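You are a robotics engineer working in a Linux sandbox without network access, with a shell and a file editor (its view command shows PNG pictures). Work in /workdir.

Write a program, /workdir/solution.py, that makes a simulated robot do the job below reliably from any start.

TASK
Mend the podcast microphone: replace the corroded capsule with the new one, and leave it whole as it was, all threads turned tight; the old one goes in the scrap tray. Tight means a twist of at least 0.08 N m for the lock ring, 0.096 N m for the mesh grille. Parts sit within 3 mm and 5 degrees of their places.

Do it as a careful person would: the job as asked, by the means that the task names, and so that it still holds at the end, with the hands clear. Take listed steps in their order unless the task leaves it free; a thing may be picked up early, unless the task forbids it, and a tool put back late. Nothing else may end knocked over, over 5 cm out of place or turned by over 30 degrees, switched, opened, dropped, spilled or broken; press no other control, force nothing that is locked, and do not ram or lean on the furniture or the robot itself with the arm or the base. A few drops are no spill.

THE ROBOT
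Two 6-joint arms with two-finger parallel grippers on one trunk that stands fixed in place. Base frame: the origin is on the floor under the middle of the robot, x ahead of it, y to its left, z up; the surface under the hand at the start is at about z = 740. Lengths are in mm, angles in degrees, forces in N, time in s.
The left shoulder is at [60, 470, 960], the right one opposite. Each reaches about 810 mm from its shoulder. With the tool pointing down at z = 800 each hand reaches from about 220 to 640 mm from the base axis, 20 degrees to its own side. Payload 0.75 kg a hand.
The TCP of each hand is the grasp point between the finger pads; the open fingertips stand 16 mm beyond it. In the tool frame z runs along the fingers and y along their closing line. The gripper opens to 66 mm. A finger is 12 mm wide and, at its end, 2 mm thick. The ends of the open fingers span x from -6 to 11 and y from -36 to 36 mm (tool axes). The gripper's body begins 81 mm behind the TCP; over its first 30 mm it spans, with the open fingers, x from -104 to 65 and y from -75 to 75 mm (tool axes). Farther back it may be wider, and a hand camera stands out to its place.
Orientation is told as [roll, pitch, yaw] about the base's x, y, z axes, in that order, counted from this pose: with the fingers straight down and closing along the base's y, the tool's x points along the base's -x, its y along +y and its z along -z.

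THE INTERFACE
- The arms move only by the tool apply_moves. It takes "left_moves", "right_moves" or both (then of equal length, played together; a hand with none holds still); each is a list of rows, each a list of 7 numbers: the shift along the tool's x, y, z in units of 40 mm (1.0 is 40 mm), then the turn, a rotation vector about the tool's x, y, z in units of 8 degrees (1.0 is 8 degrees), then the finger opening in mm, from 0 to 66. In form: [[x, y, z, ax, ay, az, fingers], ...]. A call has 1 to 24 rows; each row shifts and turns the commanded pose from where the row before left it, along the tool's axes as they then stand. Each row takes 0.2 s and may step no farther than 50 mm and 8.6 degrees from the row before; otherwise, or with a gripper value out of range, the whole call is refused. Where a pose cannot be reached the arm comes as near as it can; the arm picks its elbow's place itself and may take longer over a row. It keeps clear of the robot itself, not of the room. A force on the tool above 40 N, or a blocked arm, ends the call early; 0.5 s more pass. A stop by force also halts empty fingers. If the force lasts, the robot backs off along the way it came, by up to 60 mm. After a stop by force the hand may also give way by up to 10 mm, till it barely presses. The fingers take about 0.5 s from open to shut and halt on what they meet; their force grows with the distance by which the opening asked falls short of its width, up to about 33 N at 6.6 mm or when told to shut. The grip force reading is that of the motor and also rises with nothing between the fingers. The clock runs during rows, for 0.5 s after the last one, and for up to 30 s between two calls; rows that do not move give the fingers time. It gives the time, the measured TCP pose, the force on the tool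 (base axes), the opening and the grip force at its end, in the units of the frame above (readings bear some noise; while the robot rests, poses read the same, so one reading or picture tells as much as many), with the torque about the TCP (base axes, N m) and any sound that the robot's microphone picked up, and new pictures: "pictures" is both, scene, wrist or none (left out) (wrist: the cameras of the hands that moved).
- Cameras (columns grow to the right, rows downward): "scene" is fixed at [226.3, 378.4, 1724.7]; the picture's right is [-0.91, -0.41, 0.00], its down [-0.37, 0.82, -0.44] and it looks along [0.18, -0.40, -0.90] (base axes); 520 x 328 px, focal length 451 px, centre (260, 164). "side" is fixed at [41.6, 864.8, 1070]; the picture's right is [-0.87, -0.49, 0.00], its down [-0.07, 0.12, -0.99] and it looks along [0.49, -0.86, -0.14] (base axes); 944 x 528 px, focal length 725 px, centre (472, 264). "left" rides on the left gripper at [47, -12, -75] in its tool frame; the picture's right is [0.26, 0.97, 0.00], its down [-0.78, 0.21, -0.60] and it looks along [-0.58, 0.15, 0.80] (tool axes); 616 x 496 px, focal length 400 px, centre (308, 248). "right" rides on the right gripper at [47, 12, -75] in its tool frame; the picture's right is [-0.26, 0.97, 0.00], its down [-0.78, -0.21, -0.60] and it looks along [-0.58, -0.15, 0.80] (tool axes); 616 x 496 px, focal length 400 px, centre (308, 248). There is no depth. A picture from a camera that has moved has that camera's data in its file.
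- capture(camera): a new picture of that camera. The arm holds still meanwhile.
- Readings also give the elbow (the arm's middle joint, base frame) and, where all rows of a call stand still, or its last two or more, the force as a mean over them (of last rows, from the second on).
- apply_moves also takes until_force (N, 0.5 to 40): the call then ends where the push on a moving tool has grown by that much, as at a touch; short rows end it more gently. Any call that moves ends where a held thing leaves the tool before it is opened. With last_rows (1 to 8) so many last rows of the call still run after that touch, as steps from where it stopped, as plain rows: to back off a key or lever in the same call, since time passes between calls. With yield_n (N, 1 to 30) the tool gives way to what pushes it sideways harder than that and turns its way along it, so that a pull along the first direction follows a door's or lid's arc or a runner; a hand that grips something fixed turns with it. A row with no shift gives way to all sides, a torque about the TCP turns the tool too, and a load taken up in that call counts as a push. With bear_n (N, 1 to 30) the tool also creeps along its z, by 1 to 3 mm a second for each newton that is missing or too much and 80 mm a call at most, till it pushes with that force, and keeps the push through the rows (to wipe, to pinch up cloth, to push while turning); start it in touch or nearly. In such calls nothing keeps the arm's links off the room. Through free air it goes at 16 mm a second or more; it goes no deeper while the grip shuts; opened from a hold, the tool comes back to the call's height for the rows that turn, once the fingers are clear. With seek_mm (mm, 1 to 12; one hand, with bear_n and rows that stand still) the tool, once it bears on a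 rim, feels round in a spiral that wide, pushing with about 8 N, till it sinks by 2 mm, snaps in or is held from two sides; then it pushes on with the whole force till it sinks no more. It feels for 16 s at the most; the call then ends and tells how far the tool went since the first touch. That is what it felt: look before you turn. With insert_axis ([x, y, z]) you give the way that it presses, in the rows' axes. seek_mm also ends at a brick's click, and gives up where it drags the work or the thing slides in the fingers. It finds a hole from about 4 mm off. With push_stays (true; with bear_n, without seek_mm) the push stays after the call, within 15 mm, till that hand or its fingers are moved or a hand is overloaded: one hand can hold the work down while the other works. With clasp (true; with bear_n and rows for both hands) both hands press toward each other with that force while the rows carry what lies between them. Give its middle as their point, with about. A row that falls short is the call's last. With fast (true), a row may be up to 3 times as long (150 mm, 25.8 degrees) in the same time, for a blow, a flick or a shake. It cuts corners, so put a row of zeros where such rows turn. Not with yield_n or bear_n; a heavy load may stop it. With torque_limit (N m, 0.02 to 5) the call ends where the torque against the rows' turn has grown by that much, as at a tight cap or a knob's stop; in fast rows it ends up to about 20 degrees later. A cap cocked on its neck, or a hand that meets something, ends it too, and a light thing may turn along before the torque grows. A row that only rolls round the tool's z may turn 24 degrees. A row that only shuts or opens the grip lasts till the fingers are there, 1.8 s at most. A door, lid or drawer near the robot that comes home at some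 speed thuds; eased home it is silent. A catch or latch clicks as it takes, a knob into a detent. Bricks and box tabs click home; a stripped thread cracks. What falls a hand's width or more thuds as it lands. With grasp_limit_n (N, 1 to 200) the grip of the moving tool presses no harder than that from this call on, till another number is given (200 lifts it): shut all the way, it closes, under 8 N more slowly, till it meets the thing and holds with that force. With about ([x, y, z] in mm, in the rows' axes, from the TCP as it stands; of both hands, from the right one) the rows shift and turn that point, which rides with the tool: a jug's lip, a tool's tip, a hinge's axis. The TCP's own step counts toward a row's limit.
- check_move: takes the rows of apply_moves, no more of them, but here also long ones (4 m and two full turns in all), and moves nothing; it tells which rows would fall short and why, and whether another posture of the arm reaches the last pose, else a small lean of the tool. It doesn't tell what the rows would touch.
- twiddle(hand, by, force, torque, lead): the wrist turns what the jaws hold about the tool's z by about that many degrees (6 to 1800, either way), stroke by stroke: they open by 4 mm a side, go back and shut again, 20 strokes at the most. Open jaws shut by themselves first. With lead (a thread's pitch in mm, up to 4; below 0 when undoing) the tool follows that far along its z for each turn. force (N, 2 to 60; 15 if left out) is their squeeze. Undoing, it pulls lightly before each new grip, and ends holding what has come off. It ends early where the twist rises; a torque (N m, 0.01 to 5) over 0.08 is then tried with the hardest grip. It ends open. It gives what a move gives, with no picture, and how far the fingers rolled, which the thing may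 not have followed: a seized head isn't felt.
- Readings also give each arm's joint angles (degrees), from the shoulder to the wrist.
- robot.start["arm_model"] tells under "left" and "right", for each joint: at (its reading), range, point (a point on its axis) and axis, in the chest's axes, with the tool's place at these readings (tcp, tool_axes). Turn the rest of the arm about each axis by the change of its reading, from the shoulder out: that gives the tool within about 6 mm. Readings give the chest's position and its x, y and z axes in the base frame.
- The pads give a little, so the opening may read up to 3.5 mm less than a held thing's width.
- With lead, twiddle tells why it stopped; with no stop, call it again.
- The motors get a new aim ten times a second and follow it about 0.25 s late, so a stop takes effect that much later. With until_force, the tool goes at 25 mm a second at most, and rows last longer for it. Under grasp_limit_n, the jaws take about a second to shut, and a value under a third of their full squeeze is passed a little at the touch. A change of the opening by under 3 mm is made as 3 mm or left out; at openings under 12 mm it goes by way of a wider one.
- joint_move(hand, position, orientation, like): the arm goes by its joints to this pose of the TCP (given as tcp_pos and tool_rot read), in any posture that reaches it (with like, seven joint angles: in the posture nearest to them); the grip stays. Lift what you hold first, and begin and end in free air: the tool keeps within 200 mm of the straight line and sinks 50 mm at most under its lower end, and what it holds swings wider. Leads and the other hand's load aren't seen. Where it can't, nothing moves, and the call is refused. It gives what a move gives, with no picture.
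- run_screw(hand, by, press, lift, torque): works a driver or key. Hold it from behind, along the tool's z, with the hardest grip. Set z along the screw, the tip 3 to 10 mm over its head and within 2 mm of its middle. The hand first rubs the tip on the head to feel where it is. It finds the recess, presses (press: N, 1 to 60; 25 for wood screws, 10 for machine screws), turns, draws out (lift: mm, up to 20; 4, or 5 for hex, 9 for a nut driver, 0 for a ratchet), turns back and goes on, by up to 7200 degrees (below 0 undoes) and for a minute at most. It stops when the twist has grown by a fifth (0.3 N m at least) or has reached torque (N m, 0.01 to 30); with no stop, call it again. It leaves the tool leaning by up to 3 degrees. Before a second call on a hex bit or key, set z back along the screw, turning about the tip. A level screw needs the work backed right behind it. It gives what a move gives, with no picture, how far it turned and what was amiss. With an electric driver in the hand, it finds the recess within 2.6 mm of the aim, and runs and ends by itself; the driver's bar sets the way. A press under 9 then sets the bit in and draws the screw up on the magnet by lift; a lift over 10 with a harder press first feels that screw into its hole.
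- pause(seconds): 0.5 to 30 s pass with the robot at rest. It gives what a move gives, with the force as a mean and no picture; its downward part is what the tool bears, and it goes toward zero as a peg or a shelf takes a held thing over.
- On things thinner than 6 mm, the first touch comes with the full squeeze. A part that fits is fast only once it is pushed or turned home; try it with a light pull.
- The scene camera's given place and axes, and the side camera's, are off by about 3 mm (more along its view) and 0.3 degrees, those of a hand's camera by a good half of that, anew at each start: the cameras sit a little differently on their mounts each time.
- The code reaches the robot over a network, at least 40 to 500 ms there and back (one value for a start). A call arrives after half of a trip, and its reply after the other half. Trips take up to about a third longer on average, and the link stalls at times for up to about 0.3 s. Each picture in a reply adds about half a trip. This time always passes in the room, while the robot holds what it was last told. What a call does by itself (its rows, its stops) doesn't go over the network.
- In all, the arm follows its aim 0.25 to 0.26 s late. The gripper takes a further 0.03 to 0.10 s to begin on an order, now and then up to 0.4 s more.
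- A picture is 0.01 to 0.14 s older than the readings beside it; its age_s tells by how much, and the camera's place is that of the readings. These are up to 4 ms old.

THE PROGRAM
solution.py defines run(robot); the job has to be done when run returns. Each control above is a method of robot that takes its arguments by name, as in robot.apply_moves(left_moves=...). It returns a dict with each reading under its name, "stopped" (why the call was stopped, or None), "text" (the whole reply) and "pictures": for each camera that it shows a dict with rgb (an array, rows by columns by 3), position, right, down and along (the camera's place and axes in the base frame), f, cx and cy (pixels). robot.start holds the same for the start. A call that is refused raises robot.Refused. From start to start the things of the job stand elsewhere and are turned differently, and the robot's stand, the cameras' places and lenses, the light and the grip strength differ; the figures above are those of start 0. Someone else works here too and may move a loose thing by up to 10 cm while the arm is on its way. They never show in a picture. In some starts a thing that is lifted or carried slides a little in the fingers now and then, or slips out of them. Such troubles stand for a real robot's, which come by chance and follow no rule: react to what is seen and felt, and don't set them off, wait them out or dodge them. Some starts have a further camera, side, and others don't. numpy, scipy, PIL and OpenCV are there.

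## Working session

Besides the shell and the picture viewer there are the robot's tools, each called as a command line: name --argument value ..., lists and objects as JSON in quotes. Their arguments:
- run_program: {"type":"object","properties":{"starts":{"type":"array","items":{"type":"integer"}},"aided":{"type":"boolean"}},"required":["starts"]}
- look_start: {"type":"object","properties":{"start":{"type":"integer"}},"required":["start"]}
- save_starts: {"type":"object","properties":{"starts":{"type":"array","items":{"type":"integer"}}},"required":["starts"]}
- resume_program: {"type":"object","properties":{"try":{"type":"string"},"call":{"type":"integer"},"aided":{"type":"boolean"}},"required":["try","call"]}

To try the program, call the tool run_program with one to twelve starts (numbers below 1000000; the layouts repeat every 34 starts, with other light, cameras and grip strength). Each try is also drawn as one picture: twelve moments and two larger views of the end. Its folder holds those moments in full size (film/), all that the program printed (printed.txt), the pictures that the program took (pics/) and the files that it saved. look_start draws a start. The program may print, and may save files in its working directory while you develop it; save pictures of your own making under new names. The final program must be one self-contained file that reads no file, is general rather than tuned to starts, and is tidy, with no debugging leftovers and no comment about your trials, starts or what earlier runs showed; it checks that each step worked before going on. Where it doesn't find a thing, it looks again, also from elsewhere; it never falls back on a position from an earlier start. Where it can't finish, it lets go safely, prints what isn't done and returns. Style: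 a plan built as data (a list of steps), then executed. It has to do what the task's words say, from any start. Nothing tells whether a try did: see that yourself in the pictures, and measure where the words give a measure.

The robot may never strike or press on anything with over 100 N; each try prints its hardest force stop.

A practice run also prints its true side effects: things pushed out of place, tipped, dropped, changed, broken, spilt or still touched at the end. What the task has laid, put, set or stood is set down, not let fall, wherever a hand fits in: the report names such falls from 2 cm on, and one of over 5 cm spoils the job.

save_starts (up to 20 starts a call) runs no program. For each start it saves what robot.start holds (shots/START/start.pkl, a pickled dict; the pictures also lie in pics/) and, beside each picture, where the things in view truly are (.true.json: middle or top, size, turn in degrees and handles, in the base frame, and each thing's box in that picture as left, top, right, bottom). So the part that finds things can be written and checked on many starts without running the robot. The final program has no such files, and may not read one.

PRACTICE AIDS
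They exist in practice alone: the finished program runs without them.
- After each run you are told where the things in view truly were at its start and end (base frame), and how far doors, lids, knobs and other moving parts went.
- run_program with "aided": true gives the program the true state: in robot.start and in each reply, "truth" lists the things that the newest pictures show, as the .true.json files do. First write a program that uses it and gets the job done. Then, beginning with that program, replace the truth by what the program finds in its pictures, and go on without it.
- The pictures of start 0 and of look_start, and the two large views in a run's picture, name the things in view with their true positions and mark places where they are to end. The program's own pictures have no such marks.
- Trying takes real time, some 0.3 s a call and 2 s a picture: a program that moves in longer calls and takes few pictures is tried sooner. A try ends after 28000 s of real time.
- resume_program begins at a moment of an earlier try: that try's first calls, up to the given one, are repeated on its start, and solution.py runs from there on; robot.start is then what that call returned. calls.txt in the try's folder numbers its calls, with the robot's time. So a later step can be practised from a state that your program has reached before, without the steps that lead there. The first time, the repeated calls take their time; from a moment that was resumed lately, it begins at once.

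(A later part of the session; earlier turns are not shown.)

```bash
cd /workdir && cat src/00*.py src/10_geometry.py src/20_arm.py src/30_vision.py 2>/dev/null
```

```text
"""Mend the podcast microphone: take it apart, swap the capsule, put it together again.

Lengths are in mm, angles in degrees, forces in N and torques in N m.
"""
import copy

import cv2
import numpy as np
from scipy.spatial.transform import Rotation

UP = np.array([0.0, 0.0, 1.0])
TABLE_Z = 740.0
FINGERS_DOWN = np.diag([-1.0, 1.0, -1.0])


class Trouble(Exception):
    """A mishap after which a step can be taken up again."""


class Failure(Exception):
    """The job cannot be finished."""


def tries(count, failure):
    """Runs a loop that many times, and then gives up."""
    yield from range(count)
    raise Failure(failure)


# ---------------------------------------------------------------- geometry

def norm(v):
    return np.linalg.norm(v, axis=-1)


def unit(v):
    return v / np.maximum(norm(v), 1e-12)[..., None]


def flat(v):
    """The level part of a vector."""
    return np.asarray(v, float) * [1, 1, 0]


def turned(vector):
    """Rotation matrix of a rotation vector."""
    return cv2.Rodrigues(np.radians(np.asarray(vector, float)))[0]


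def turn_of(matrix):
    """Rotation vector of a rotation matrix."""
    return np.degrees(Rotation.from_matrix(matrix).as_rotvec())


def angle(a, b):
    return np.degrees(np.arctan2(norm(np.cross(a, b)), a @ b))


def swing(a, b):
    """The least rotation that takes direction a to direction b."""
    return turned(unit(np.cross(a, b) + [1e-9, 0, 0]) * angle(a, b))


# ---------------------------------------------------------------- arms

BARE_TIP = np.array([[0.0, 0, 0], [0, 0, -1]])


class Chain:
    """Kinematics of one arm, from the model that the robot gives at the start."""

    def __init__(self, start, name):
        model = start["arm_model"][name]
        self.used = [i for i, (low, high) in enumerate(model["range"]) if high > low]
        origin, axes = np.array(start["chest position"]), np.array(start["chest axes"])
        self.rest = np.array(model["at"])[self.used]
        self.points = origin + np.array(model["point"])[self.used] @ axes
        self.axes = unit(np.array(model["axis"])[self.used] @ axes)
        self.low, self.high = np.array(model["range"])[self.used].T + [[3], [-3]]
        self.low[[2, 4]] = 22.0, 14.0
        self.tcp = origin + np.array(model["tcp"]) @ axes
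        self.tool = Rotation.from_matrix((np.array(model["tool_axes"]) @ axes).T).as_matrix()
        self.shoulder = self.points[1]

    def forward(self, q, point=(0, 0, 0)):
        """Place of a point of the tool, the tool's axes and the Jacobian (per degree) at joint angles q."""
        rot, shift, axes, points = np.eye(3), np.zeros(3), [], []
        for axis, pivot, by in zip(self.axes, self.points, q - self.rest):
            axes.append(rot @ axis)
            points.append(rot @ pivot + shift)
            step = turned(axis * by)
            shift, rot = shift + rot @ (pivot - step @ pivot), rot @ step
        place, axes = rot @ (self.tcp + self.tool @ point) + shift, np.array(axes)
        return place, rot @ self.tool, np.r_[np.radians(np.cross(axes, place - points)).T, axes.T]

    def solve(self, q, place, wanted, tip=None):
        """Joint angles near q that give the TCP a place and the tool the wanted axes, or None.

        With a tip (a point and a direction in the tool's axes) that point gets the place and that
        direction becomes the wanted one, while the last joint stays as it is.
        """
        q = np.array(q, float)
        for _ in range(40):
            if tip is None:
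                p, axes, jac = self.forward(q)
                miss = np.r_[place - p, turn_of(wanted @ axes.T)]
            else:
                p, axes, jac = self.forward(q, tip[0])
                axis, jac = axes @ tip[1], jac[:, :5]
                jac[3:] -= np.outer(axis, axis @ jac[3:])
                miss = np.r_[place - p, unit(np.cross(axis, wanted)) * angle(axis, wanted)]
            if abs(miss).max() < 0.005:
                return q
            step = np.linalg.solve(jac.T @ jac + 1e-4 * np.eye(jac.shape[1]), jac.T @ miss)
            q[:len(step)] += step * min(1.0, 15 / abs(step).max())
            q[2] = max(q[2], 5.0)
        return None

    def posture(self, place, lean, spin, tip, near=None):
        """Elbow-up joint angles within the joints' ranges for a tip's place and direction, or None."""
        bearing = np.degrees(np.arctan2(*(place - self.shoulder)[1::-1])) * self.axes[0, 2]
        q = self.solve(np.r_[[bearing, 30, 80, 0, 60] if near is None else near[:5], spin], place, lean, tip)
        return q if q is not None and (q >= self.low).all() and (q <= self.high).all() else None


class Arm:
    """One arm with soft, sticky joints, steered joint by joint through rows of tool steps.

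    A joint rests anywhere within a band around its order plus its sag. So it is moved by
    ordering it past its goal by half that band, and then eased to the band's middle,
    where friction holds it.

    Moves steer the tip: the foot and the axis of the part that is held or about to be gripped,
    in the tool's true axes. skew turns the wrist as it is read into the wrist as it truly is.
    """

    def __init__(self, robot, name):
        self.robot, self.name = robot, name
        self.chain = Chain(robot.start, name)
        self.read(robot.start)
        self.goal = self.q.copy()
        self.order = self.q - self.slack(self.q)[0]
        self.lead = np.zeros(6)
        self.bias = np.zeros(6)
        self.opening = 66.0
        self.skew = np.eye(3)
        self.tip = BARE_TIP

    def read(self, reply):
        self.reply = reply
        self.p = np.array(reply[self.name + "_tcp_pos"])
        self.axes = Rotation.from_euler("xyz", reply[self.name + "_tool_rot"], degrees=True).as_matrix() @ FINGERS_DOWN
        self.width = reply[self.name + "_gripper_width"]
        self.twist = -float(np.array(reply[self.name + "_wrist_torque"]) @ self.axes[:, 2])
        coarse = np.array(reply[self.name + "_joint angles"])[self.chain.used]
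        fine = self.chain.solve(coarse, self.p, self.axes)
        self.q = coarse if fine is None else fine

    def error(self, spin):
        """The tool's true axes within its axes as read."""
        roll = turned(self.chain.tool.T @ self.chain.axes[5] * spin)
        return roll.T @ self.skew @ roll

    def tip_pose(self, q):
        point, axis = self.tip @ self.error(q[5]).T
        place, axes, jac = self.chain.forward(q, point)
        return place, axes @ axis, jac

    def posture(self, place, spin, lean=UP, near=None, tip=None):
        return self.chain.posture(place, lean, spin, (self.tip if tip is None else tip) @ self.error(spin).T, near)

    @property
    def at(self):
        return self.tip_pose(self.q)[0]

    def slack(self, q):
        """Each joint's sag and half the width of its friction band."""
        p, axes, _ = self.chain.forward(q)
        reach = norm(flat(p - 170 * axes[:, 2] - self.chain.shoulder))
        return (np.array([0, 0.003 * reach - 0.3, 0.55, 0, 0, 0]),
                np.array([0.2, 0.3 + 0.001 * reach, 0.58, 0.2, 0.22, 0.33]))

    def order_for(self, q, lead):
        sag, band = self.slack(q)
        return q - sag - self.bias + band * lead

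    def send(self, orders, **options):
        """Plays joint orders as rows. Tells whether they ran to their end."""
        rows = []
        for order in orders:
            (p, axes, _), (p_end, axes_end, _) = self.chain.forward(self.order), self.chain.forward(order)
            only_rolls = abs(order - self.order)[:5].max() < 1e-6
            turn = norm(turn_of(axes.T @ axes_end))
            count = int(max(norm(p_end - p) / 48, turn / (23.5 if only_rolls else 8.4))) + 1
            for q in np.linspace(self.order, order, count + 1)[1:]:
                p_next, axes_next, _ = self.chain.forward(q)
                row = np.r_[axes.T @ (p_next - p) / 40, turn_of(axes.T @ axes_next) / 8]
                if only_rolls:
                    row[:5] = 0
                rows.append([*map(float, row), float(self.opening)])
                p, axes = p_next, axes_next
            self.order = np.array(order)
        for i in range(0, len(rows), 24):
            self.read(self.robot.apply_moves(**{self.name + "_moves": rows[i:i + 24]}, **options))
            if self.reply["stopped"] or "out of reach" in self.reply["text"]:
                show(self, "STOPPED")  # DEV
                self.order = self.q.copy()
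                self.jump(self.q)
                return False
        return True

    def follow(self, path, ease=True, **options):
        """Moves through the given joint angles."""
        orders = []
        for q in path:
            self.lead = np.clip(self.lead + (q - self.goal) / 0.06, -1, 1)
            self.goal = np.array(q)
            orders.append(self.order_for(q, self.lead))
        if ease:
            self.lead = np.zeros(6)
            orders += [orders[-1]] * 3 + [self.order_for(self.goal, self.lead)]
        return self.send(orders, **options)

    def line(self, start, place, spin, pace):
        """Joint angles, pace mm apart, that take the tip straight from the posture start to stand at a place."""
        p, lean, _ = self.tip_pose(start)
        count = int(max(norm(place - p) / pace, angle(lean, UP) / 5, abs(spin - start[5]) / 7)) + 1
        path, q = [start], None
        for t in np.linspace(0, 1, count + 1)[1:]:
            q = self.posture(p + (place - p) * t, start[5] + (spin - start[5]) * t, unit(lean + (UP - lean) * t), path[-1])
            path += [] if q is None else [q]
        if q is None:
            raise Trouble("the %s hand does not reach %s" % (self.name, np.round(place)))
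        return path[1:]

    def move(self, *places, spin=None, pace=35.0, **options):
        """Takes the tip through the places in straight lines."""
        path = [self.goal]
        for place in places:
            path += self.line(path[-1], np.asarray(place, float), self.goal[5] if spin is None else spin, pace)
        return self.follow(path[1:], **options)

    def settle(self, place, across=0.6, height=1.0):
        """Corrects the tip's pose till it reads right, with the wrist and shoulder alone if they can do it."""
        for _ in range(8):
            p, lean, jac = self.tip_pose(self.q)
            miss = place - p
            if norm(miss[:2]) < across and abs(miss[2]) < height and angle(lean, UP) < 0.8:
                return
            self.goal = np.r_[self.q[:5], self.goal[5]]
            joints = [3, 4] + [1] * int(abs(miss[2]) > 0.8 * height)
            q = self.goal.copy()
            q[joints] += np.linalg.lstsq(jac[:len(joints), joints], miss[:len(joints)], rcond=None)[0]
            if norm(miss) > 6 or angle(self.tip_pose(q)[1], UP) > 0.6:
                q[:5] = self.line(self.q, place, self.q[5], 50)[-1][:5]
            driven = abs(q - self.goal) > 0.06
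            self.follow([q])
            self.bias[1:3] += 0.2 * ((self.q - q).clip(-0.5, 0.5) * driven - 0.3 * self.bias)[1:3]

    def relax(self):
        """Stays where it is without pushing."""
        self.goal, self.lead = self.q.copy(), np.zeros(6)
        self.send([self.order_for(self.goal, self.lead)])

    def jump(self, q):
        """Goes to a posture by the joints, after which the order is known exactly."""
        self.goal, self.lead = np.array(q), np.zeros(6)
        order = self.order_for(self.goal, self.lead)
        p, axes, _ = self.chain.forward(order)
        rpy = Rotation.from_matrix(axes @ FINGERS_DOWN).as_euler("xyz", degrees=True)
        try:
            self.read(self.robot.joint_move(hand=self.name, position=p.tolist(), orientation=rpy.tolist(),
                                            like=np.insert(order, 2, 0).tolist()))
        except self.robot.Refused:
            return False
        self.order = self.q.copy() if self.reply["stopped"] else order
        return not self.reply["stopped"]

    def roll(self, spin, rate=22.0, **options):
        """Turns the last joint alone, the others keeping their orders."""
        order = np.r_[self.order[:5], spin]
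        self.goal = np.r_[self.goal[:5], spin]
        return self.send(np.linspace(self.order, order, int(abs(spin - self.order[5]) / rate) + 2)[1:], **options)

    def grip(self, opening, force=None):
        self.opening = opening
        return self.send([self.order] * 3, **({} if force is None else {"grasp_limit_n": force}))


# ---------------------------------------------------------------- vision

ROUND = np.array([[np.cos(a), np.sin(a), 0.0] for a in np.linspace(0, 2 * np.pi, 120, endpoint=False)])
# A finger in the tool's axes, y counted from its inner face: its corners, and three edges that show.
FINGER = np.array([[x, y, z] for z, xs, ys in ((15.6, (-1.6, 8), (0, 3)), (-46, (-14.6, 21), (0, 27)))
                   for x in xs for y in ys])
PAD = np.array([3.0, 0.0, 8.0])
FINGER_EDGES = np.array([[[-11.22, 0, -30], [-1.58, 0, 15.55]],
                         [[-1.58, 0, 15.55], [7.97, 0, 15.49]],
                         [[7.97, 2.88, 15.49], [14.43, 15.01, -15]]])


class View:
    """A picture with its camera's place, and a mask of what is not hidden by the hand."""

    def __init__(self, picture):
        self.centre = np.array(picture["position"], float)
        self.axes = np.array([picture["right"], picture["down"], picture["along"]], float)
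        self.f, self.middle = picture["f"], np.array([picture["cx"], picture["cy"]]) - 0.5
        self.rgb = np.asarray(picture["rgb"], np.uint8)
        self.tone = cv2.GaussianBlur(np.sqrt(self.rgb.astype(np.float32) + 8) * 16, (0, 0), 0.7)
        self.free = np.zeros(self.rgb.shape[:2], np.uint8)
        self.free[2:-2, 2:-2] = 1

    def project(self, points):
        local = (points - self.centre) @ self.axes.T
        return local[..., :2] / np.maximum(local[..., 2:], 5) * self.f + self.middle

    def unsquashed(self, centre, direction, share):
        """The view in which a thing that is squashed to a share of its width counts as round."""
        view, squash = copy.copy(self), np.eye(3) + (share - 1) * np.outer(direction, direction)
        view.centre, view.axes = centre + np.linalg.solve(squash, self.centre - centre), self.axes @ squash
        return view

    def pick(self, image, pixels):
        index = np.round(pixels).astype(int)
        return image[index[..., 1].clip(0, image.shape[0] - 1), index[..., 0].clip(0, image.shape[1] - 1)]

    def sees(self, pixels):
        return self.pick(self.free, pixels) > 0

    def cover(self, points, margin=0):
        """Mask of the pixels that the convex hull of the points covers."""
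        mask = np.zeros_like(self.free)
        hull = cv2.convexHull(self.project(points).round().astype(np.int32))
        cv2.fillConvexPoly(mask, hull, 1)
        if margin:
            cv2.polylines(mask, [hull], True, int(margin > 0), 2 * abs(margin))
        return mask > 0

    def inside(self, profile, match):
        return self.cover(lathe(profile, match.origin, match.axis))

    def hide(self, points, margin):
        self.free[self.cover(points, margin)] = 0

    def nearest_edges(self, tone, pixels, normals, reach):
        """For each outline pixel, the distance to the best edge along its normal and that edge's weight."""
        steps = np.arange(-reach - 1, reach + 1.25, 0.5)
        grid = pixels[:, None] + steps[None, :, None] * normals[:, None]
        tangents = (normals[:, ::-1] * [1, -1])[:, None]
        strip = sum(cv2.remap(tone, (grid + k * tangents).astype(np.float32), None, cv2.INTER_LINEAR,
                              borderMode=cv2.BORDER_REPLICATE) for k in (-1.2, 0, 1.2)) / 3
        slope = norm(strip[:, 2:] - strip[:, :-2]) * self.sees(grid[:, 1:-1])
        before, here, after, steps = slope[:, :-2], slope[:, 1:-1], slope[:, 2:], steps[2:-2]
        peaks = here * ((here >= before) & (here > after)) * np.exp(-0.5 * (steps / reach) ** 2)
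        best = np.arange(len(pixels)), peaks.argmax(1)
        before, here, after = before[best], here[best] * (peaks[best] > 0), after[best]
        between = ((after - before) / np.maximum(2 * here - before - after, 1e-3)).clip(-1, 1)
        return steps[best[1]] + 0.25 * between, (here / 8).clip(0, 1) ** 2


def disc(radius):
    return cv2.getStructuringElement(cv2.MORPH_ELLIPSE, (2 * int(round(radius)) + 1,) * 2)


def lathe(profile, origin=0.0, axis=UP):
    """Points on the circles (radius, height) around an axis."""
    return origin + np.concatenate([ROUND * r + UP * z for r, z in profile]) @ swing(UP, axis).T


def along_curve(points, pixels, gap, keep=None):
    """Points gap pixels apart on a closed curve, with their outward normals in the picture."""
    steps = np.roll(pixels, -1, 0) - pixels
    lengths = norm(steps) + 1e-9
    ends = np.r_[0, np.cumsum(lengths)]
    at = np.linspace(0, ends[-1], int(min(ends[-1] / gap, 400)) + 1, endpoint=False)
    i = np.searchsorted(ends, at, "right") - 1
    share = ((at - ends[i]) / lengths[i])[:, None]
    found = points[i] * (1 - share) + np.roll(points, -1, 0)[i] * share
    normals = steps[i][:, ::-1] * [1, -1] / lengths[i, None]
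    normals *= np.sign((normals * (pixels[i] - pixels.mean(0))).sum())
    return (found, normals) if keep is None else (found[keep[i]], normals[keep[i]])


def outline(view, shape, origin, axis, gap):
    """The visible edges of a shape: points in its own frame, and their normals in the picture.

    A shape lists convex turned pieces from the bottom up. Each has a profile and creases
    (radius, height, face), which lie on its side (0), its top (1) or its bottom (-1).
    """
    frame = swing(UP, axis)
    eye = frame.T @ (view.centre - origin)
    points, normals, covers = [], [], []
    for profile, creases in sorted(shape, key=lambda piece: max(piece[0][0][1] - eye[2], eye[2] - piece[0][-1][1])):
        ring = lathe(profile)
        pixels = view.project(origin + ring @ frame.T)
        hull = cv2.convexHull(pixels.astype(np.float32), returnPoints=False)[:, 0]
        rim = pixels[hull]
        sides = unit((np.roll(rim, -1, 0) - rim)[:, ::-1] * [1, -1])
        sides *= np.sign((sides * (rim - rim.mean(0))).sum())
        own = sides, (sides * rim).sum(1)
        curves = [along_curve(ring[hull], rim, gap)]
        for r, z, face in creases:
            circle = ROUND * r + UP * z
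            facing = np.full(len(ROUND), face * (eye[2] - z) > 0) if face else ROUND @ eye >= r
            curves.append(along_curve(circle, view.project(origin + circle @ frame.T), gap, facing))
        for is_crease, (curve, across) in enumerate(curves):
            pixels = view.project(origin + curve @ frame.T)
            shown = np.ones(len(curve), bool)
            for other, offsets in covers:
                shown &= (pixels @ other.T - offsets).max(1) > 1.5
            if is_crease:
                shown &= (pixels @ own[0].T - own[1]).max(1) < -2
            points.append(curve[shown])
            normals.append(across[shown])
        covers.append(own)
    return np.concatenate(points), np.concatenate(normals)


def robust_step(slopes, gaps, strength, reach, change, spread):
    """The step of some unknowns that closes most gaps to the edges, and how uncertain they remain."""
    step = np.zeros(len(spread))
    for width in (1, 0.8, 0.6, 0.4, 0.3, 0.3):
        weights = strength / (1 + ((gaps - slopes @ step) / (reach * width)) ** 2) ** 2 / 4
        normal = slopes.T @ (slopes * weights[:, None]) + np.diag(spread ** -2)
        step = np.linalg.solve(normal, slopes.T @ (weights * gaps) - change / spread ** 2)
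    return step, np.sqrt(np.diag(np.linalg.inv(normal)))


class Match:
    """Lays a shape's outline on a picture's edges, shifting it and tilting it about a pivot.

    spread is how far the guess may be off: three shifts and two tilts, in the axes of frame.
    score is the share of the outline that ends on an edge. A meshed thing is full of edges,
    so there only those count fully that have a smooth surface outside them.
    """

    def __init__(self, view, shape, origin, axis, pivot, spread, meshed=False, frame=np.eye(3)):
        self.view, self.shape, self.spread = view, shape, np.array(spread, float)
        self.guess, self.frame = (origin, axis, pivot), frame
        self.tone, self.meshed = view.tone, meshed
        if meshed:
            top = origin + axis * shape[-1][0][-1][1]
            self.tone = cv2.morphologyEx(view.tone, cv2.MORPH_OPEN, disc(1.3 * view.f / norm(top - view.centre)))
        self.score, self.change, self.doubt = 0.0, np.zeros(5), self.spread
        self.dev = None  # DEV
        for change in self.candidates(6 if meshed else 4):
            score, change, doubt = self.refine(change)
            if score > self.score:
                self.score, self.change, self.doubt = score, change, doubt
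                self.dev = self.last  # DEV
        self.origin, self.axis = self.pose(self.change)

    def pose(self, change):
        origin, axis, pivot = self.guess
        tilt = turned(self.frame[:, :2] @ change[3:])
        return pivot + tilt @ (origin - pivot) + self.frame @ change[:3], tilt @ axis

    def edges(self, change, gap):
        """The outline's pixels and normals, and how the pixels move with the five unknowns."""
        origin, axis = self.pose(change)
        points, normals = outline(self.view, self.shape, origin, axis, gap)
        points = origin + points @ swing(UP, axis).T
        arms = points - self.guess[2] - self.frame @ change[:3]
        pixels = self.view.project(points)
        moves = [*self.frame.T, *(np.radians(np.cross(about, arms)) for about in self.frame.T[:2])]
        return pixels, normals, np.stack([(self.view.project(points + m / 100) - pixels) * 100 for m in moves], -1)

    def candidates(self, count):
        """A few distinct poses that fit roughly, found by a random search on blurred edge maps."""
        view = self.view
        pixels, normals, motion = self.edges(np.zeros(5), 5.0)
        gx, gy = cv2.Sobel(self.tone, -1, 1, 0) / 8, cv2.Sobel(self.tone, -1, 0, 1) / 8
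        xx, xy, yy = (gx * gx).sum(2), (gx * gy).sum(2), (gy * gy).sum(2)
        maps = []
        for c, s in ROUND[:60:6, :2].astype(np.float32):
            across = np.maximum(c * c * xx + 2 * c * s * xy + s * s * yy, 0)
            edge = ((np.sqrt(across) - 1.5 * np.sqrt(abs(xx + yy - across)) - 2) / 10).clip(0, 1) * view.free
            maps.append(np.where(view.free, cv2.GaussianBlur(cv2.dilate(edge, np.ones((3, 3))), (0, 0), 2), 0.2))
        maps = np.array(maps)
        way = np.round(np.arctan2(normals[:, 1], normals[:, 0]) / np.pi * len(maps)).astype(int) % len(maps)
        busy = cv2.GaussianBlur(((np.sqrt(xx + yy) - 3) / 8).clip(0, 1), (0, 0), 1.5)

        def best_first(changes):
            index = (pixels + (changes @ motion.reshape(-1, 5).T).reshape(len(changes), -1, 2)).round().astype(int)
            hits = maps[way, index[..., 1].clip(0, maps.shape[1] - 1), index[..., 0].clip(0, maps.shape[2] - 1)]
            if self.meshed:
                hits = hits * (1 - 0.7 * view.pick(busy, index + 7 * normals))
            return changes[np.argsort(0.003 * ((changes / self.spread) ** 2).sum(1) - hits.mean(1))]

        random = np.random.default_rng(0)
        changes = np.r_[np.zeros((1, 5)), random.normal(size=(4000, 5)) * self.spread * 1.2]
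        for scale in (0.3, 0.12):
            changes = best_first(changes)[:40]
            changes = np.r_[changes, np.repeat(changes, 30, 0) + random.normal(size=(1200, 5)) * self.spread * scale]
        changes, slopes = best_first(changes), (motion * normals[:, :, None]).sum(1)
        while count and len(changes):
            yield changes[0]
            changes, count = changes[abs((changes - changes[0]) @ slopes.T).mean(1) > 3], count - 1

    def refine(self, change):
        change, scores = np.array(change), []
        for reach in (8, 5, 3, 2, 2):
            pixels, normals, motion = self.edges(change, 3.0)
            shown = self.view.sees(pixels)
            if shown.sum() < 12:
                return 0.0, change, self.spread
            pixels, normals, slopes = pixels[shown], normals[shown], (motion * normals[:, :, None]).sum(1)[shown]
            gaps, strength = self.view.nearest_edges(self.tone if reach > 2 else self.view.tone, pixels, normals, reach)
            step, doubt = robust_step(slopes, gaps, strength, reach, change, self.spread)
            change += step
            good = strength * (abs(gaps - slopes @ step) < reach / 2)
            if self.meshed:
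                good = good * (1 - 0.6 * self.view.nearest_edges(self.view.tone, pixels + 6 * normals, normals, 2)[1])
            scores.append(good.mean())
        self.last = dict(U=pixels, N=normals, e=gaps - slopes @ step, good=good, w=strength)  # DEV
        return (scores[2] + scores[4]) / 2, change, doubt
```

```bash
cd /workdir && cat src/33_marks.py src/35_shapes.py src/40_hand.py
```

```text
CELL = 2.0
GRID = np.stack(np.meshgrid(np.arange(120, 760, CELL), np.arange(-340, 480, CELL), [TABLE_Z], indexing="ij"), -1)[:, :, 0]


def hues(view):
    """Log brightness, yellow against blue, and red against green."""
    r, g, b = np.log(cv2.GaussianBlur(view.rgb.astype(np.float32), (0, 0), 0.8) + 10).transpose(2, 0, 1)
    return (r + g + b) / 3, (r + g) / 2 - b, r - g


def ramp(values, none, full):
    return ((values - none) / (full - none)).clip(0, 1)


def blue_marks(view):
    return ramp(hues(view)[1], -0.4, -1.1)


def red_marks(view):
    _, yellow, red = hues(view)
    return ramp(red - 0.5 * yellow, 0.25, 0.6)


def yellow_marks(view):
    """Yellower than the wood."""
    light, yellow, red = hues(view)
    wood = min(np.percentile(yellow[light >= np.median(light)], 75), 0.45)
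    return ramp(yellow - wood, 0.15, 0.33) * ramp(red, 0.6, 0.45)


def dark_marks(view):
    light, yellow, _ = hues(view)
    return ramp(light - np.percentile(light[view.free > 0], 70), -0.3, -0.7) * ramp(abs(yellow), 0.5, 0.3)


def speckle_marks(view):
    """Fine contrast in all directions, as on mesh and small metal parts."""
    return ramp(np.sqrt(cv2.cornerMinEigenVal(view.tone.mean(2), 5).clip(0)), 1.0, 5.0)


def cell(plan, place):
    return plan[tuple(((place - GRID[0, 0])[..., :2] / CELL).round().astype(int).clip(0, np.array(plan.shape) - 1).T)]


def depth(plan):
    """How far each cell lies inside an area."""
    return cv2.distanceTransform(plan.astype(np.uint8), cv2.DIST_L2, 5) * CELL


def blurred(plan, mm):
    return cv2.GaussianBlur(plan.astype(np.float32), (0, 0), mm / CELL)


def spots(view, thing):
    """Places on the table where a thing's marks stand out from their surroundings, with their strengths."""
    marks, height, size = thing.marks
    pixels = view.project(GRID + UP * height)
    shown = view.sees(pixels)
    plan = view.pick(marks(view), pixels) * shown
    response = blurred(plan, size) - 1.5 * blurred(plan, 2.5 * size) / (blurred(shown, 2.5 * size) + 0.05)
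    peaks = (response == cv2.dilate(response, disc(2 * size / CELL))) & (response > 0.04) & shown
    return [(GRID[peaks][i], response[peaks][i]) for i in np.argsort(-response[peaks])]


def bare_table(view, sample):
    """Which cells of the grid show the bare table top, whose colour most cells of the sample have."""
    pixels = view.project(GRID)
    light, yellow, red = (view.pick(hue, pixels) for hue in hues(view))
    sample = sample & view.sees(pixels)
    if sample.sum() < 500:
        return np.zeros_like(sample)
    sample &= light > np.percentile(light[sample], 75) - 0.5
    light, yellow, red = (hue - np.median(hue[sample]) for hue in (light, yellow, red))
    glare = view.pick(view.rgb[..., 0], pixels) > 245
    bare = view.sees(pixels) & (light > -0.9) & (abs(yellow - 0.05) < 0.19 + 0.08 * glare) & (abs(red) < 0.12 + 0.08 * glare)
    bare &= view.pick(speckle_marks(view), pixels) < 0.15
    _, patches = cv2.connectedComponents(cv2.morphologyEx(bare.astype(np.uint8), cv2.MORPH_OPEN, disc(8 / CELL)))
    return (patches > 0) & (np.bincount(patches.ravel())[patches] * CELL ** 2 > 5000)


# ---------------------------------------------------------------- the things

BODY = [([(54, 1.2), (54, 9), (52.5, 10.5)], []), ([(20.5, 16.2), (20.5, 95)], [])]
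THREAD = [([(17.5, 95), (17.5, 103)], [(17.5, 103, 0)])]
NECK = [([(13, 103), (13, 113)], [(13, 113, 0), (9.25, 113, 1)])]
STEM = [([(7.8, 0), (7.8, 8.5)], []), ([(12.55, 8.5), (12.55, 11)], [])]
HEAD = [(10, 11), (10, 29.5), (9, 30.6)]
OLD_CAPSULE = STEM + [(HEAD, [])]
NEW_CAPSULE = STEM + [(HEAD, [(10, 29.5, 0), (8.05, 30.6, 1)])]
RING = [([(16.3, 0), (16.3, 13.5)], [(16.3, 13.5, 0), (10.25, 13.5, 0)])]
GRILLE = [([(20.4, 0), (20.4, 51.5), (18.6, 56.2), (15.5, 58)], [(20.4, 15.2, 0)])]
FOAM = [([(25.7, 0), (27.5, 3), (27.5, 46), (26.6, 50.5), (24.1, 54.3), (20.3, 56.9), (15.8, 57.8)], [])]


def raised(shape, by):
    return [([(r, z + by) for r, z in profile], [(r, z + by, face) for r, z, face in creases])
            for profile, creases in shape]


class Part:
    """A round part. Its place is the point of the ground under its middle.

    marks names what shows it in a picture, at which height and over what radius. seat is the height
    of its foot on the microphone, and rise how far it stands above that. waist is how far from its foot
    the pads grip it; width and squeeze belong to that grip. tight is its thread's least twist.
    """
    droop = 0.0

    def __init__(self, name, shape, marks, seat, waist, width, squeeze, tight=None):
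        self.name, self.shape, self.marks = name, shape, marks
        self.seat, self.waist, self.width, self.squeeze, self.tight = seat, waist, width, squeeze, tight
        self.meshed, self.soft = shape is GRILLE, shape is FOAM
        self.place, self.axis, self.rise = None, UP, 0.0
        self.fallen, self.misses = False, []

    @property
    def height(self):
        return self.shape[-1][0][-1][1]

    @property
    def profile(self):
        return [(0, 0)] + [point for profile, _ in self.shape for point in profile]

    @property
    def upright(self):
        return self.axis[2] > 0.5

    @property
    def pad_height(self):
        return max((self.foot(self.axis) + self.axis * self.waist)[2], 10)

    @property
    def headroom(self):
        """How far above their grip the open fingers clear it."""
        return lathe(self.profile, self.foot(self.axis), self.axis)[:, 2].max() - self.pad_height + 20

    @property
    def least_score(self):
        return 0.4 if self.meshed else 0.5

    def attitudes(self):
        """The axes with which it may be found."""
        return [self.resting(axis) for axis in (UP, -UP, *ROUND[::10])] if self.fallen else [self.axis]

    def resting(self, axis):
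        """The nearest axis with which it can rest."""
        return UP * np.sign(axis[2]) if abs(axis[2]) > 0.7 else unit(unit(flat(axis)) - UP * self.droop)

    def foot(self, axis):
        """From its place to its foot, when it rests with that axis."""
        return -flat(axis) * self.height / 2 - UP * lathe(self.profile, axis=axis)[:, 2].min()

    def target(self):
        """The point of the ground under its waist."""
        return self.place + flat(self.axis) * (self.waist - self.height / 2)

    def seen_as(self, match):
        self.axis = self.resting(match.axis)
        self.place = match.origin + (match.axis - self.axis) * self.height - self.foot(self.axis)

    def likeness(self, view, match):
        """By how much a match is better than it has to be, going by its outline and its colour."""
        return match.score - self.least_score + self.colour_credit(view, match)

    def colour_credit(self, view, match):
        return np.interp(self.marks[0](view)[view.inside(self.profile, match)].mean(), (0.05, 0.25), (-0.5, 0.05))

    def fills(self, opening):
        return abs(opening - self.width) < 4 if self.upright and not self.soft else opening > self.width - 6

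    def opening(self, closing_line):
        """An opening with which the fingers pass it."""
        points = lathe(self.profile, -self.axis * self.waist, self.axis)
        return min(66.0, 2 * abs(points @ closing_line).max() + 15)

    def askew(self, tool, tilt):
        """By how much a tool is turned wrong to grip it where it lies. Only to be righted does it need one way round."""
        if abs(self.axis[2]) > 0.5:
            return 0.0
        off = angle(flat(self.axis), flat(tool @ turned([0, tilt + 90, 0]) @ -UP))
        period = 360 if tilt < 0 else 90 if self.shape is OLD_CAPSULE else 180
        return abs((off + period / 2) % period - period / 2)

    def tip(self, tilt=0.0, inset=PAD[0]):
        """Its target and the vertical, in the axes of a tool that grips it with that tilt."""
        up = turned([0, tilt, 0]) @ -UP
        return np.array([[inset, 0, PAD[2]] - up * self.pad_height, up])

    def distance(self, points):
        """How far the points stay from it."""
        points = points - self.place - self.foot(self.axis)
        along, across = points @ self.axis, norm(np.cross(points, self.axis))
        return np.min([np.maximum(across - max(profile)[0], np.maximum(along - profile[-1][1], -along - 5))
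                       for profile, _ in self.shape], 0)


class Capsule(Part):
    droop = 0.14

    def __init__(self, name, shape):
        super().__init__(name, shape, (speckle_marks, 25, 6.5), seat=104, waist=23, width=19, squeeze=15)

    def colour_credit(self, view, match):
        """The corroded capsule is blotched brown and green; the new one is grey with a golden top."""
        _, yellow, red = hues(view)
        body, top = view.inside(HEAD, match), view.inside([(6.5, self.height)], match)
        if abs((red - yellow / 2)[body].mean()) > 0.22 or not (body & ~top).any():
            return -1.0
        top_shows = unit(view.centre - match.origin) @ match.axis > 0.35
        gold = ramp(yellow[top].mean() - yellow[body & ~top].mean(), 0, 0.25) if top_shows else 0.5
        blotched = ramp(red[body].std(), 0.04, 0.08)
        if self.shape is OLD_CAPSULE:
            return 0.5 * blotched - 0.45 - 0.4 * (gold > 0.9)
        return 0.2 * gold - 0.15 - 0.6 * blotched * (1 - gold)


class Microphone(Part):
    """The body with whatever parts are on it."""

    def __init__(self, parts):
        super().__init__("microphone", BODY, None, seat=0, waist=84, width=40, squeeze=30)
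        self.parts = parts
        self.rebuild()

    def add(self, part, rise):
        self.parts += [] if part in self.parts else [part]
        part.place, part.axis, part.rise, part.fallen = None, UP, rise, False
        self.rebuild()

    def remove(self, part):
        self.parts.remove(part)
        self.rebuild()

    def colour_credit(self, view, match):
        return 0.0

    def rebuild(self):
        shapes = [raised(part.shape[-2:], part.seat + part.rise) for part in self.parts]
        if len(shapes) > 2:
            self.shape = BODY + sum(shapes[2:], [])
        elif len(shapes) == 2:
            (_, (head, creases)), ring = shapes
            self.shape = BODY + THREAD + ring + [([(head[0][0], ring[0][0][1][1])] + head[1:], creases)]
        else:
            self.shape = BODY + THREAD + NECK + sum(shapes, [])
        self.meshed = len(shapes) == 3
        self.marks = (blue_marks, 136, 18) if len(shapes) == 4 else (dark_marks, 10, 35)


class Tray:
    """The yellow scrap tray."""
    name, size, height, floor = "scrap tray", np.array([112.0, 82.0]), 26.0, 4.0

    def __init__(self):
        self.place, self.axes = None, np.eye(3)

    def outside(self, points):
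        """How far the points lie outside its walls, seen from above."""
        return (abs((points - self.place) @ self.axes)[..., :2] - self.size / 2).max(-1)

    def distance(self, points):
        return np.maximum(abs(self.outside(points) + 1) - 1, points[..., 2] - TABLE_Z - self.height)

    def spot(self, view):
        """Lays its rectangle on the yellow in a picture. What is hidden or black counts neither for nor against it."""
        pixels = view.project(GRID + UP * 0.6 * self.height)
        yellow = view.pick(yellow_marks(view), pixels)
        votes = ((2 * yellow - 1) * view.sees(pixels) * (1 - view.pick(dark_marks(view), pixels))).astype(np.float32)
        patch, fits = GRID[:71, :71] - GRID[35, 35], []
        for axes in [turned(UP * yaw) for yaw in range(0, 180, 6)]:
            inside = (abs(patch @ axes)[..., :2] < self.size / 2).all(-1)
            share = blurred(cv2.filter2D(votes, -1, inside / inside.sum()), 4)
            fits.append((share.max(), GRID.reshape(-1, 3)[share.argmax()], axes))
        share, place, axes = max(fits, key=lambda fit: fit[0])
        log("  tray", place, turn_of(axes), float(share))  # DEV
        if share > 0.5:
            self.place, self.axes = place, axes
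        return share > 0.5


# ---------------------------------------------------------------- hands

class Hand(Arm):
    """An arm with its camera and the part that it holds."""

    def __init__(self, robot, name):
        super().__init__(robot, name)
        view = View(robot.capture(camera=name)["pictures"][name])
        self.lens = view.axes @ self.axes
        self.told_mount = self.mount = self.axes.T @ (view.centre - self.p)
        self.mounts = []
        self.lean_doubt = 3.0
        self.wide = self.opening
        self.held, self.lost, self.parked = None, None, False

    @property
    def tool(self):
        return self.axes @ self.error(self.q[5])

    @property
    def tilt(self):
        return np.degrees(np.arctan2(-self.tip[1, 0], -self.tip[1, 2]))

    def picture(self):
        view = View(self.robot.capture(camera=self.name)["pictures"][self.name])
        if self.width > 65 and len(self.mounts) < 5:
            self.find_mount(view)
        view.centre, view.axes = self.p + self.tool @ self.mount, self.lens @ self.tool.T
        return view

    def mask(self, view):
        """Hides the fingers and what they hold."""
        for side in (-1, 1):
            view.hide(self.p + (FINGER + [0, self.width / 2, 0]) * [1, side, 1] @ self.tool.T, 5)
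        if self.held:
            view.hide(lathe(self.held.profile, *self.tip_pose(self.q)[:2]), 5)
        return view

    def find_mount(self, view):
        """Learns where the camera sits on the hand from the edges of the open fingers."""
        ends = np.concatenate([(FINGER_EDGES + [0, 33, 0]) * [1, side, 1] for side in (-1, 1)])
        ways = np.repeat(ends[:, 1] - ends[:, 0], 14, 0)
        points = np.repeat(ends[:, 0], 14, 0) + ways * np.tile(np.linspace(0.12, 0.88, 14), len(ends))[:, None]
        view.centre, view.axes = self.told_mount.copy(), self.lens
        for reach in (18, 12, 8, 5, 3, 2):
            pixels = view.project(points)
            normals = unit(view.project(points + ways / 10) - pixels)[:, ::-1] * [1, -1]
            gaps, strength = view.nearest_edges(view.tone, pixels, normals, reach)
            slopes = np.stack([((view.project(points - e / 100) - pixels) * normals).sum(1) * 100 for e in np.eye(3)], 1)
            step, _ = robust_step(slopes, gaps, strength, reach, view.centre - self.told_mount, np.full(3, 2.0))
            view.centre += step
        if (strength * (abs(gaps - slopes @ step) < 1)).mean() > 0.5:
            self.mounts.append(view.centre)
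            self.mount = np.median(self.mounts, 0)

    def fit(self, view, thing, guess, spread):
        """The best match of a thing near a guessed place, in any attitude that it may have."""
        def match(axis):
            foot = guess + thing.foot(axis)
            if abs(axis[2]) > 0.5:
                return Match(view, thing.shape, foot, axis, self.p, (spread, spread, 3, *[self.lean_doubt] * 2), thing.meshed)
            return Match(view, thing.shape, foot, axis, guess, (2, spread, spread, 12, 1), thing.meshed, np.roll(np.eye(3), 1, 1))

        return max(map(match, thing.attitudes()), key=lambda match: match.score)

    def sight(self, thing, spread, view=None):
        """Corrects a thing's place from a picture. A tall thing, being upright, also corrects the skew."""
        view = view or self.mask(self.picture())
        match = self.fit(view, thing, thing.place, spread)
        seen(self, view, thing, match)  # DEV
        if match.score < thing.least_score:
            return False
        thing.seen_as(match)
        if thing.height > 100 and match.doubt[3:].max() < 0.28 * self.lean_doubt and not self.held:
            fix = swing(match.axis, UP)
            thing.place = self.p + fix @ (match.origin - self.p)
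            self.correct(fix)
            self.lean_doubt = 0.7
        return True

    def correct(self, fix):
        """Notes that the hand is truly turned by fix, in the base's axes, from what was thought."""
        wrist = self.chain.forward(np.r_[self.q[:5], 0])[1]
        self.skew = wrist.T @ fix @ wrist @ self.skew

    def close_on(self, part, target, squeeze):
        """Shuts the fingers on a part that is between them. Tells whether they hold it."""
        self.wide = self.opening
        self.grip(part.width if part.soft else 0.0, squeeze)
        show(self, "grip " + part.name)  # DEV
        if not part.fills(self.width):
            self.grip(self.wide)
            return False
        point, axis = np.array([target - self.p, UP]) @ self.tool * [1, 0, 1]
        self.held, self.tip = part, np.array([point, unit(axis)])
        return True

    def let_go(self):
        """Takes the load off the fingers and opens them."""
        self.held = None
        self.relax()
        self.grip(self.wide)

    def send(self, orders, **options):
        ran = super().send(orders, **options)
        if self.held and self.width < self.held.width / 2:
            self.lose()
        if self.held and self.held.soft and not ran:
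            self.check_hold(self.picture())
        return ran

    def lose(self):
        self.held, self.lost = None, self.held
        raise Trouble("the %s has slipped from the fingers" % self.lost.name)

    def check_hold(self, view):
        """Measures how the held part sits between the fingers, where it may have slid or swung."""
        part, pad, (foot, axis, _) = self.held, self.p + self.tool @ PAD, self.tip_pose(self.q)
        if part.soft:
            if part.marks[0](view)[view.cover(lathe([(12, 0)], pad, self.tool[:, 2]))].mean() < 0.3:
                self.lose()
            view = view.unsquashed(self.p, self.tool[:, 1], (self.width + 1) / (2 * max(part.profile)[0]))
        if not part.upright:
            return
        best = Match(view, part.shape, foot, axis, pad, (2, 0.5, 3, 0.5, 2), part.meshed, self.tool)
        if best.score < (0.52 if part.meshed else 0.72):
            swings = [turned(self.tool[:, 1] * by) for by in range(-24, 25, 8)]
            slid = max((Match(view, part.shape, pad + turn @ (foot - pad) - UP * drop, turn @ axis, pad,
                              (3, 0.5, 4, 0.5, 4), part.meshed, self.tool) for turn in swings for drop in (0, 8)),
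                       key=lambda match: match.score)
            best = slid if slid.score > best.score + 0.08 else best
        seen(self, view, part, best, True)  # DEV
        if best.score > 0.4:
            if angle(axis, best.axis) > 4 or norm(foot - best.origin) > 4: show(self, "ODD slid %.1f deg %.1f mm" % (angle(axis, best.axis), norm(foot - best.origin)), part.name)  # DEV
            self.tip = np.array([best.origin - self.p, best.axis]) @ self.tool
            if (pad - best.origin) @ best.axis > part.height + 10 - 16 * part.soft:
                self.lose()
```

```bash
cd /workdir && cat src/50_bench.py
```

```text
# ---------------------------------------------------------------- the bench

def block(*sides):
    """Points that fill a box."""
    return np.stack(np.meshgrid(*(np.linspace(a, b, int((b - a) / 18) + 2) for a, b in sides)), -1).reshape(-1, 3)


HOUSING = np.r_[block((-25, 25), (-78, 78), (-200, -72)), block((25, 65), (-35, 35), (-110, -76)),
                block((-112, -25), (-28, 28), (-150, -95))]
SPINS = range(168, -169, -12)
TILTS = range(0, 36, 5)
RIGHTING_TILT = -40
HANDY_REACH = 545.0


class Bench:
    """Knows where things stand, finds them again and takes the hands to them."""

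    def __init__(self, robot):
        self.robot = robot
        self.left, self.right = self.hands = Hand(robot, "left"), Hand(robot, "right")
        self.foam = Part("foam windscreen", FOAM, (blue_marks, 29, 18), seat=107, waist=33, width=50, squeeze=12)
        self.grille = Part("mesh grille", GRILLE, (speckle_marks, 40, 14), seat=95, waist=27, width=40, squeeze=18, tight=0.096)
        self.ring = Part("lock ring", RING, (red_marks, 8, 12), seat=105, waist=10, width=32, squeeze=15, tight=0.08)
        self.old = Capsule("corroded capsule", OLD_CAPSULE)
        self.new = Capsule("new capsule", NEW_CAPSULE)
        self.mic = Microphone([self.old, self.ring, self.grille, self.foam])
        self.tray = Tray()
        self.idle_twists = []
        self.bare, self.clutter = np.zeros(GRID.shape[:2], bool), np.zeros(GRID.shape[:2])

    def standing(self, *but):
        things = self.mic, self.tray, self.foam, self.grille, self.ring, self.old, self.new
        return [thing for thing in things if thing.place is not None and thing not in but]

    def scene(self):
        return View(self.robot.capture(camera="scene")["pictures"]["scene"])

    # -------- the table

    def note_bare(self, view):
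        """Adds to the map of the bare table. Unknown things count as the higher the farther they reach from it."""
        self.bare |= bare_table(view, self.bare | (abs(norm(GRID - self.mic.place) - 110) < 40))
        known = self.table()
        unknown = ~known & np.maximum.accumulate(known)
        self.clutter = np.minimum(12 * unknown + 1.4 * depth(unknown), 170)

    def table(self):
        """The cells that are bare or have things of the job on them."""
        known = self.bare | np.any([thing.distance(GRID) < 12 for thing in self.standing()], 0)
        return known if self.tray.place is None else known | (self.tray.outside(GRID) < 0)

    def ground(self, place):
        """The point under a place on the table, the tray's floor or the microphone's base."""
        on_base = self.mic.distance(flat(place) + UP * TABLE_Z) < 0
        return flat(place) + UP * (TABLE_Z + 10 * on_base + self.tray.floor * (self.tray.outside(place) < 0))

    def room(self, *but):
        """For each cell, how far it is from anything that stands on the table, and from its edge."""
        room = np.minimum(depth(self.table()), self.tray.outside(GRID))
        return np.min([room] + [thing.distance(GRID) - 8 for thing in self.standing(*but)], 0)

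    def berth(self):
        """Where the microphone is worked on: where it stands, or the nearest free place within handy reach."""
        mic, shoulder = self.mic, self.left.chain.shoulder
        if norm(flat(mic.place - shoulder)) < HANDY_REACH + 12:
            return mic.place
        way, beyond = norm(GRID - mic.place), norm(flat(GRID - shoulder)) - HANDY_REACH
        cost = way + 12 * (way - 38).clip(0) + 9 * beyond.clip(0) + 20 * (beyond - 7).clip(0) + 3 * (70 - self.room(mic)).clip(0)
        return mic.place + flat(GRID.reshape(-1, 3)[cost.argmin()] - mic.place)

    def free_spot(self, hand, taker):
        """The handiest bare spot where one hand can put the part that it holds and the taker can pick it up."""
        part, berth = hand.held, self.berth()
        room = np.minimum(self.room(), np.minimum(norm(GRID - berth), norm(GRID - self.mic.place)) - 90)
        reaches = np.array([norm(flat(GRID - each.chain.shoulder)) for each in (hand, taker)])
        from_edge = np.maximum.accumulate(self.bare).cumsum(0) * CELL
        cost = (norm(GRID - berth) + 3 * (abs(reaches - 420) - 100).clip(0).max(0)
                + 8 * (55 - room).clip(0) + 2 * (110 - from_edge).clip(0))
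        cost[(room < max(part.profile)[0] + 6) | (reaches.max(0) > 700)] = np.inf
        options = []
        while cost.min() < np.inf and not any(cramp == 0 for cramp, _ in options):
            spot = GRID.reshape(-1, 3)[cost.argmin()]
            options.append((max(self.stance(hand, part, spot, hand.tilt)[0], self.best_grip([taker], part, [spot])[0]), spot))
            cost[norm(GRID - spot) < 25 + len(options)] = np.inf
        cramp, spot = min(options, key=lambda option: option[0], default=(np.inf, None))
        if cramp > 1:
            raise Failure("there is no room for the %s" % part.name)
        return spot

    # -------- getting about

    def above(self, place):
        """The point over a place at which a tip clears everything on the table."""
        return np.r_[place[:2], max(place[2], TABLE_Z + self.mic.height + 14)]

    def rise(self, hand):
        """Draws the hand straight up, as far as it reaches, till it is clear."""
        place, lean, _ = hand.tip_pose(hand.goal)
        lowest = place[2] if hand.held else hand.p[2] - 18
        lift = self.above(flat(place))[2] - lowest
        path = [hand.posture(place + UP * z, hand.goal[5], lean, hand.goal) for z in np.arange(lift, 0, -15)[::-1]]
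        path = [q for q in path if q is not None]
        if lift > 3 and path and not hand.follow(path, ease=False):
            raise Trouble("the %s hand was stopped on its way up" % hand.name)

    def travel(self, hand, place, spin=0.0, tip=None):
        """Takes a tip to a place by way of free air, with the other hand out of the way."""
        for other in self.hands:
            if other is not hand:
                self.park(other)
        if tip is None and norm(place - hand.at) < 15:
            hand.move(place, pace=8)
        else:
            self.fly(hand, place, spin, hand.tip if tip is None else tip)

    def fly(self, hand, place, spin, tip):
        self.rise(hand)
        held_tip, hand.tip, hand.parked = hand.tip, tip, False
        hand.opening = hand.opening if hand.held else 66.0
        try:
            if not hand.move(self.above(place), place, spin=spin, pace=28):
                raise Trouble("the %s hand was stopped on its way" % hand.name)
        finally:
            hand.tip = held_tip if hand.held else tip

    def park(self, hand):
        if not hand.parked:
            self.fly(hand, hand.chain.shoulder * [1, 1.25, 0] + [230, 0, TABLE_Z + 270], 0.0, BARE_TIP)
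            hand.parked = True

    def stance(self, hand, part, place, tilt):
        """How cramped a hand is at best with a part at a place (0 not at all, over 1 too much), and its spin for that."""
        tip, best = part.tip(tilt), (np.inf, 0.0)
        picking = part.place is not None and norm(place - part.place) < 15
        others = [thing for thing in self.standing(part) if thing is not self.mic or norm(flat(thing.place - place)) > 15]
        liked = 36 * (len(part.misses) % 3) if part.upright else 90
        for spin in sorted(SPINS, key=lambda spin: abs(abs(spin) - liked)):
            q = hand.posture(place, spin, tip=tip)
            high = None if q is None else hand.posture(self.above(place), spin, near=q, tip=tip)
            if high is None:
                continue
            tcp, axes, _ = hand.chain.forward(q)
            axes = axes @ hand.error(spin)
            finger = np.linspace(FINGER[:4], FINGER[4:], 7).reshape(-1, 3) + [0, part.opening(axes[:, 1]) / 2, 0]
            housing, fingers = tcp + HOUSING @ axes.T, tcp + np.r_[finger, finger * [1, -1, 1]] @ axes.T
            to_trunk = np.max([housing[:, 0] - 145, abs(housing[:, 1]) - 320, housing[:, 2] - 940], 0).min()
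            buried = max((TABLE_Z + cell(self.clutter, points) - points[:, 2]).max() for points in (housing, fingers))
            cramp = max(0, (35 - min(q[2], high[2] + 3)) / 9, (26 - min(q[4], high[4])) / 9, (abs(q[3]) - 65) / 25,
                        (q[4] - 114) / 7, (25 - to_trunk) / 15, 0.7 * buried / (abs(buried) + 10),
                        (part.askew(axes, tilt) - 7) / 20 if picking else 0,
                        *((14 - thing.distance(housing).min()) / 10 for thing in others),
                        *((6 - thing.distance(fingers).min()) / 6 for thing in others))
            if cramp < best[0] - 0.05:
                best = cramp, float(spin)
            if cramp == 0:
                return 0, float(spin)
        return best

    def best_grip(self, hands, part, places, tilts=TILTS):
        """The least cramped way to carry a part between the places: cramp, hand and tilt."""
        best = np.inf, None, None
        for tilt in tilts:
            for hand in hands:
                cramp = max(self.stance(hand, part, place, tilt)[0] for place in places)
                if cramp == 0:
                    return 0, hand, tilt
                if cramp < best[0] - 0.05:
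                    best = cramp, hand, tilt
        return best

    def overlook(self, hand, place, least_tilt=0, spin=0.0, distance=370.0):
        """A wide picture of a place from above."""
        aim = hand.mount + distance * unit(hand.lens[2] - 0.2 * hand.lens[1])
        for tilt in range(least_tilt, 46, 5):
            axis = turned([0, tilt, 0]) @ -UP
            q = hand.posture(place, spin, tip=np.array([aim, axis]))
            if q is not None:
                tip = np.array([PAD, axis])
                station = self.above(hand.chain.forward(q, PAD)[0] - UP * 35) + UP * 35
                station[2] = max(station[2], TABLE_Z + 200)
                if hand.posture(station, spin, tip=tip) is not None:
                    self.travel(hand, station, spin, tip)
                    break
        return hand.mask(hand.picture())

    # -------- finding things

    def lookouts(self, near):
        """Places all over the table, the nearest first."""
        places = GRID[70:240:75, 70::75].reshape(-1, 3)
        if self.bare.any():
            places = places[cell(blurred(self.table(), 60), places) > 0.1]
        return places[np.argsort(norm(places - (places.mean(0) if near is None else near)))]

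    def sightings(self, hand, view, thing):
        """Matches of a thing anywhere on the table in a hand's picture, the likeliest first."""
        guesses = [place for place, _ in spots(view, thing)]
        if thing is not self.mic:
            self.note_bare(view)
            around = blurred(self.table(), 25)
            guesses = [self.ground(place) for place in guesses if cell(around, place) > 0.3
                       and all(other.distance(place + UP * 18) > 6 for other in self.standing(thing))]
        matches = [hand.fit(view, thing, place, 2 + 0.3 * thing.marks[2]) for place in guesses[:4]]
        for match in matches:  # DEV
            seen(hand, view, thing, match, rate=True)  # DEV
        matches = [match for match in matches if match.score > 0.3 and thing.likeness(view, match) > -0.08]
        return sorted(matches, key=lambda match: -thing.likeness(view, match))

    def confirm(self, hand, thing, match, spin):
        """Makes sure of a sighting from right over it. Places where it was missed before count for less."""
        place = match.origin - thing.foot(thing.resting(match.axis))
        view = self.overlook(hand, place, spin=spin, distance=300)
        match = hand.fit(view, thing, place if thing is self.mic else self.ground(place), 8)
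        seen(hand, view, thing, match, rate=True)  # DEV
        doubt = 0.08 * sum(norm(place - miss) < 25 for miss in thing.misses)
        if match.score < 0.3 or thing.likeness(view, match) < 0.05 + doubt:
            return False
        thing.seen_as(match)
        return True

    def search(self, hand, thing):
        """Looks for a thing around its last place, then ever farther off, then from other sides and with the other hand."""
        last = [] if thing.place is None else [thing.place]
        other = self.left if hand is self.right else self.right
        for hand, spin in ((hand, 0), (hand, 50), (other, 0), (hand, -50)):
            thing.fallen |= thing is not self.mic and (spin < 0 or not thing.upright)
            for place in [*last, *self.lookouts(last[0] if last else self.mic.place)]:
                view = self.overlook(hand, place, spin=spin)
                if any(self.confirm(hand, thing, match, spin) for match in self.sightings(hand, view, thing)):
                    return
        raise Failure("the %s is nowhere to be seen" % thing.name)

    def find_tray(self, hand):
        """Looks for the tray from the hand, from the scene camera, and then from all over the table."""
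        def views():
            if self.tray.place is not None:
                yield self.overlook(hand, self.tray.place)
            self.park(hand)
            yield self.scene()
            yield from (self.overlook(hand, place) for place in self.lookouts(self.tray.place))

        if not any(self.tray.spot(view) for view in views()):
            raise Failure("the scrap tray is nowhere to be seen")

    def align(self, hand):
        """Learns how the hand is truly turned, by a slanting look at the microphone from afar."""
        view = self.overlook(hand, self.mic.place + UP * 40, least_tilt=15)
        sighted = copy.copy(self.mic)
        if hand.sight(sighted, 15, view):
            seen_at, known_at = flat(sighted.place - hand.p), flat(self.mic.place - hand.p)
            if angle(seen_at, known_at) < 9 and abs(norm(seen_at) - norm(known_at)) < 15:
                hand.correct(swing(seen_at, known_at))
        log("align", hand.name, turn_of(hand.skew), hand.mount, len(hand.mounts))  # DEV
```

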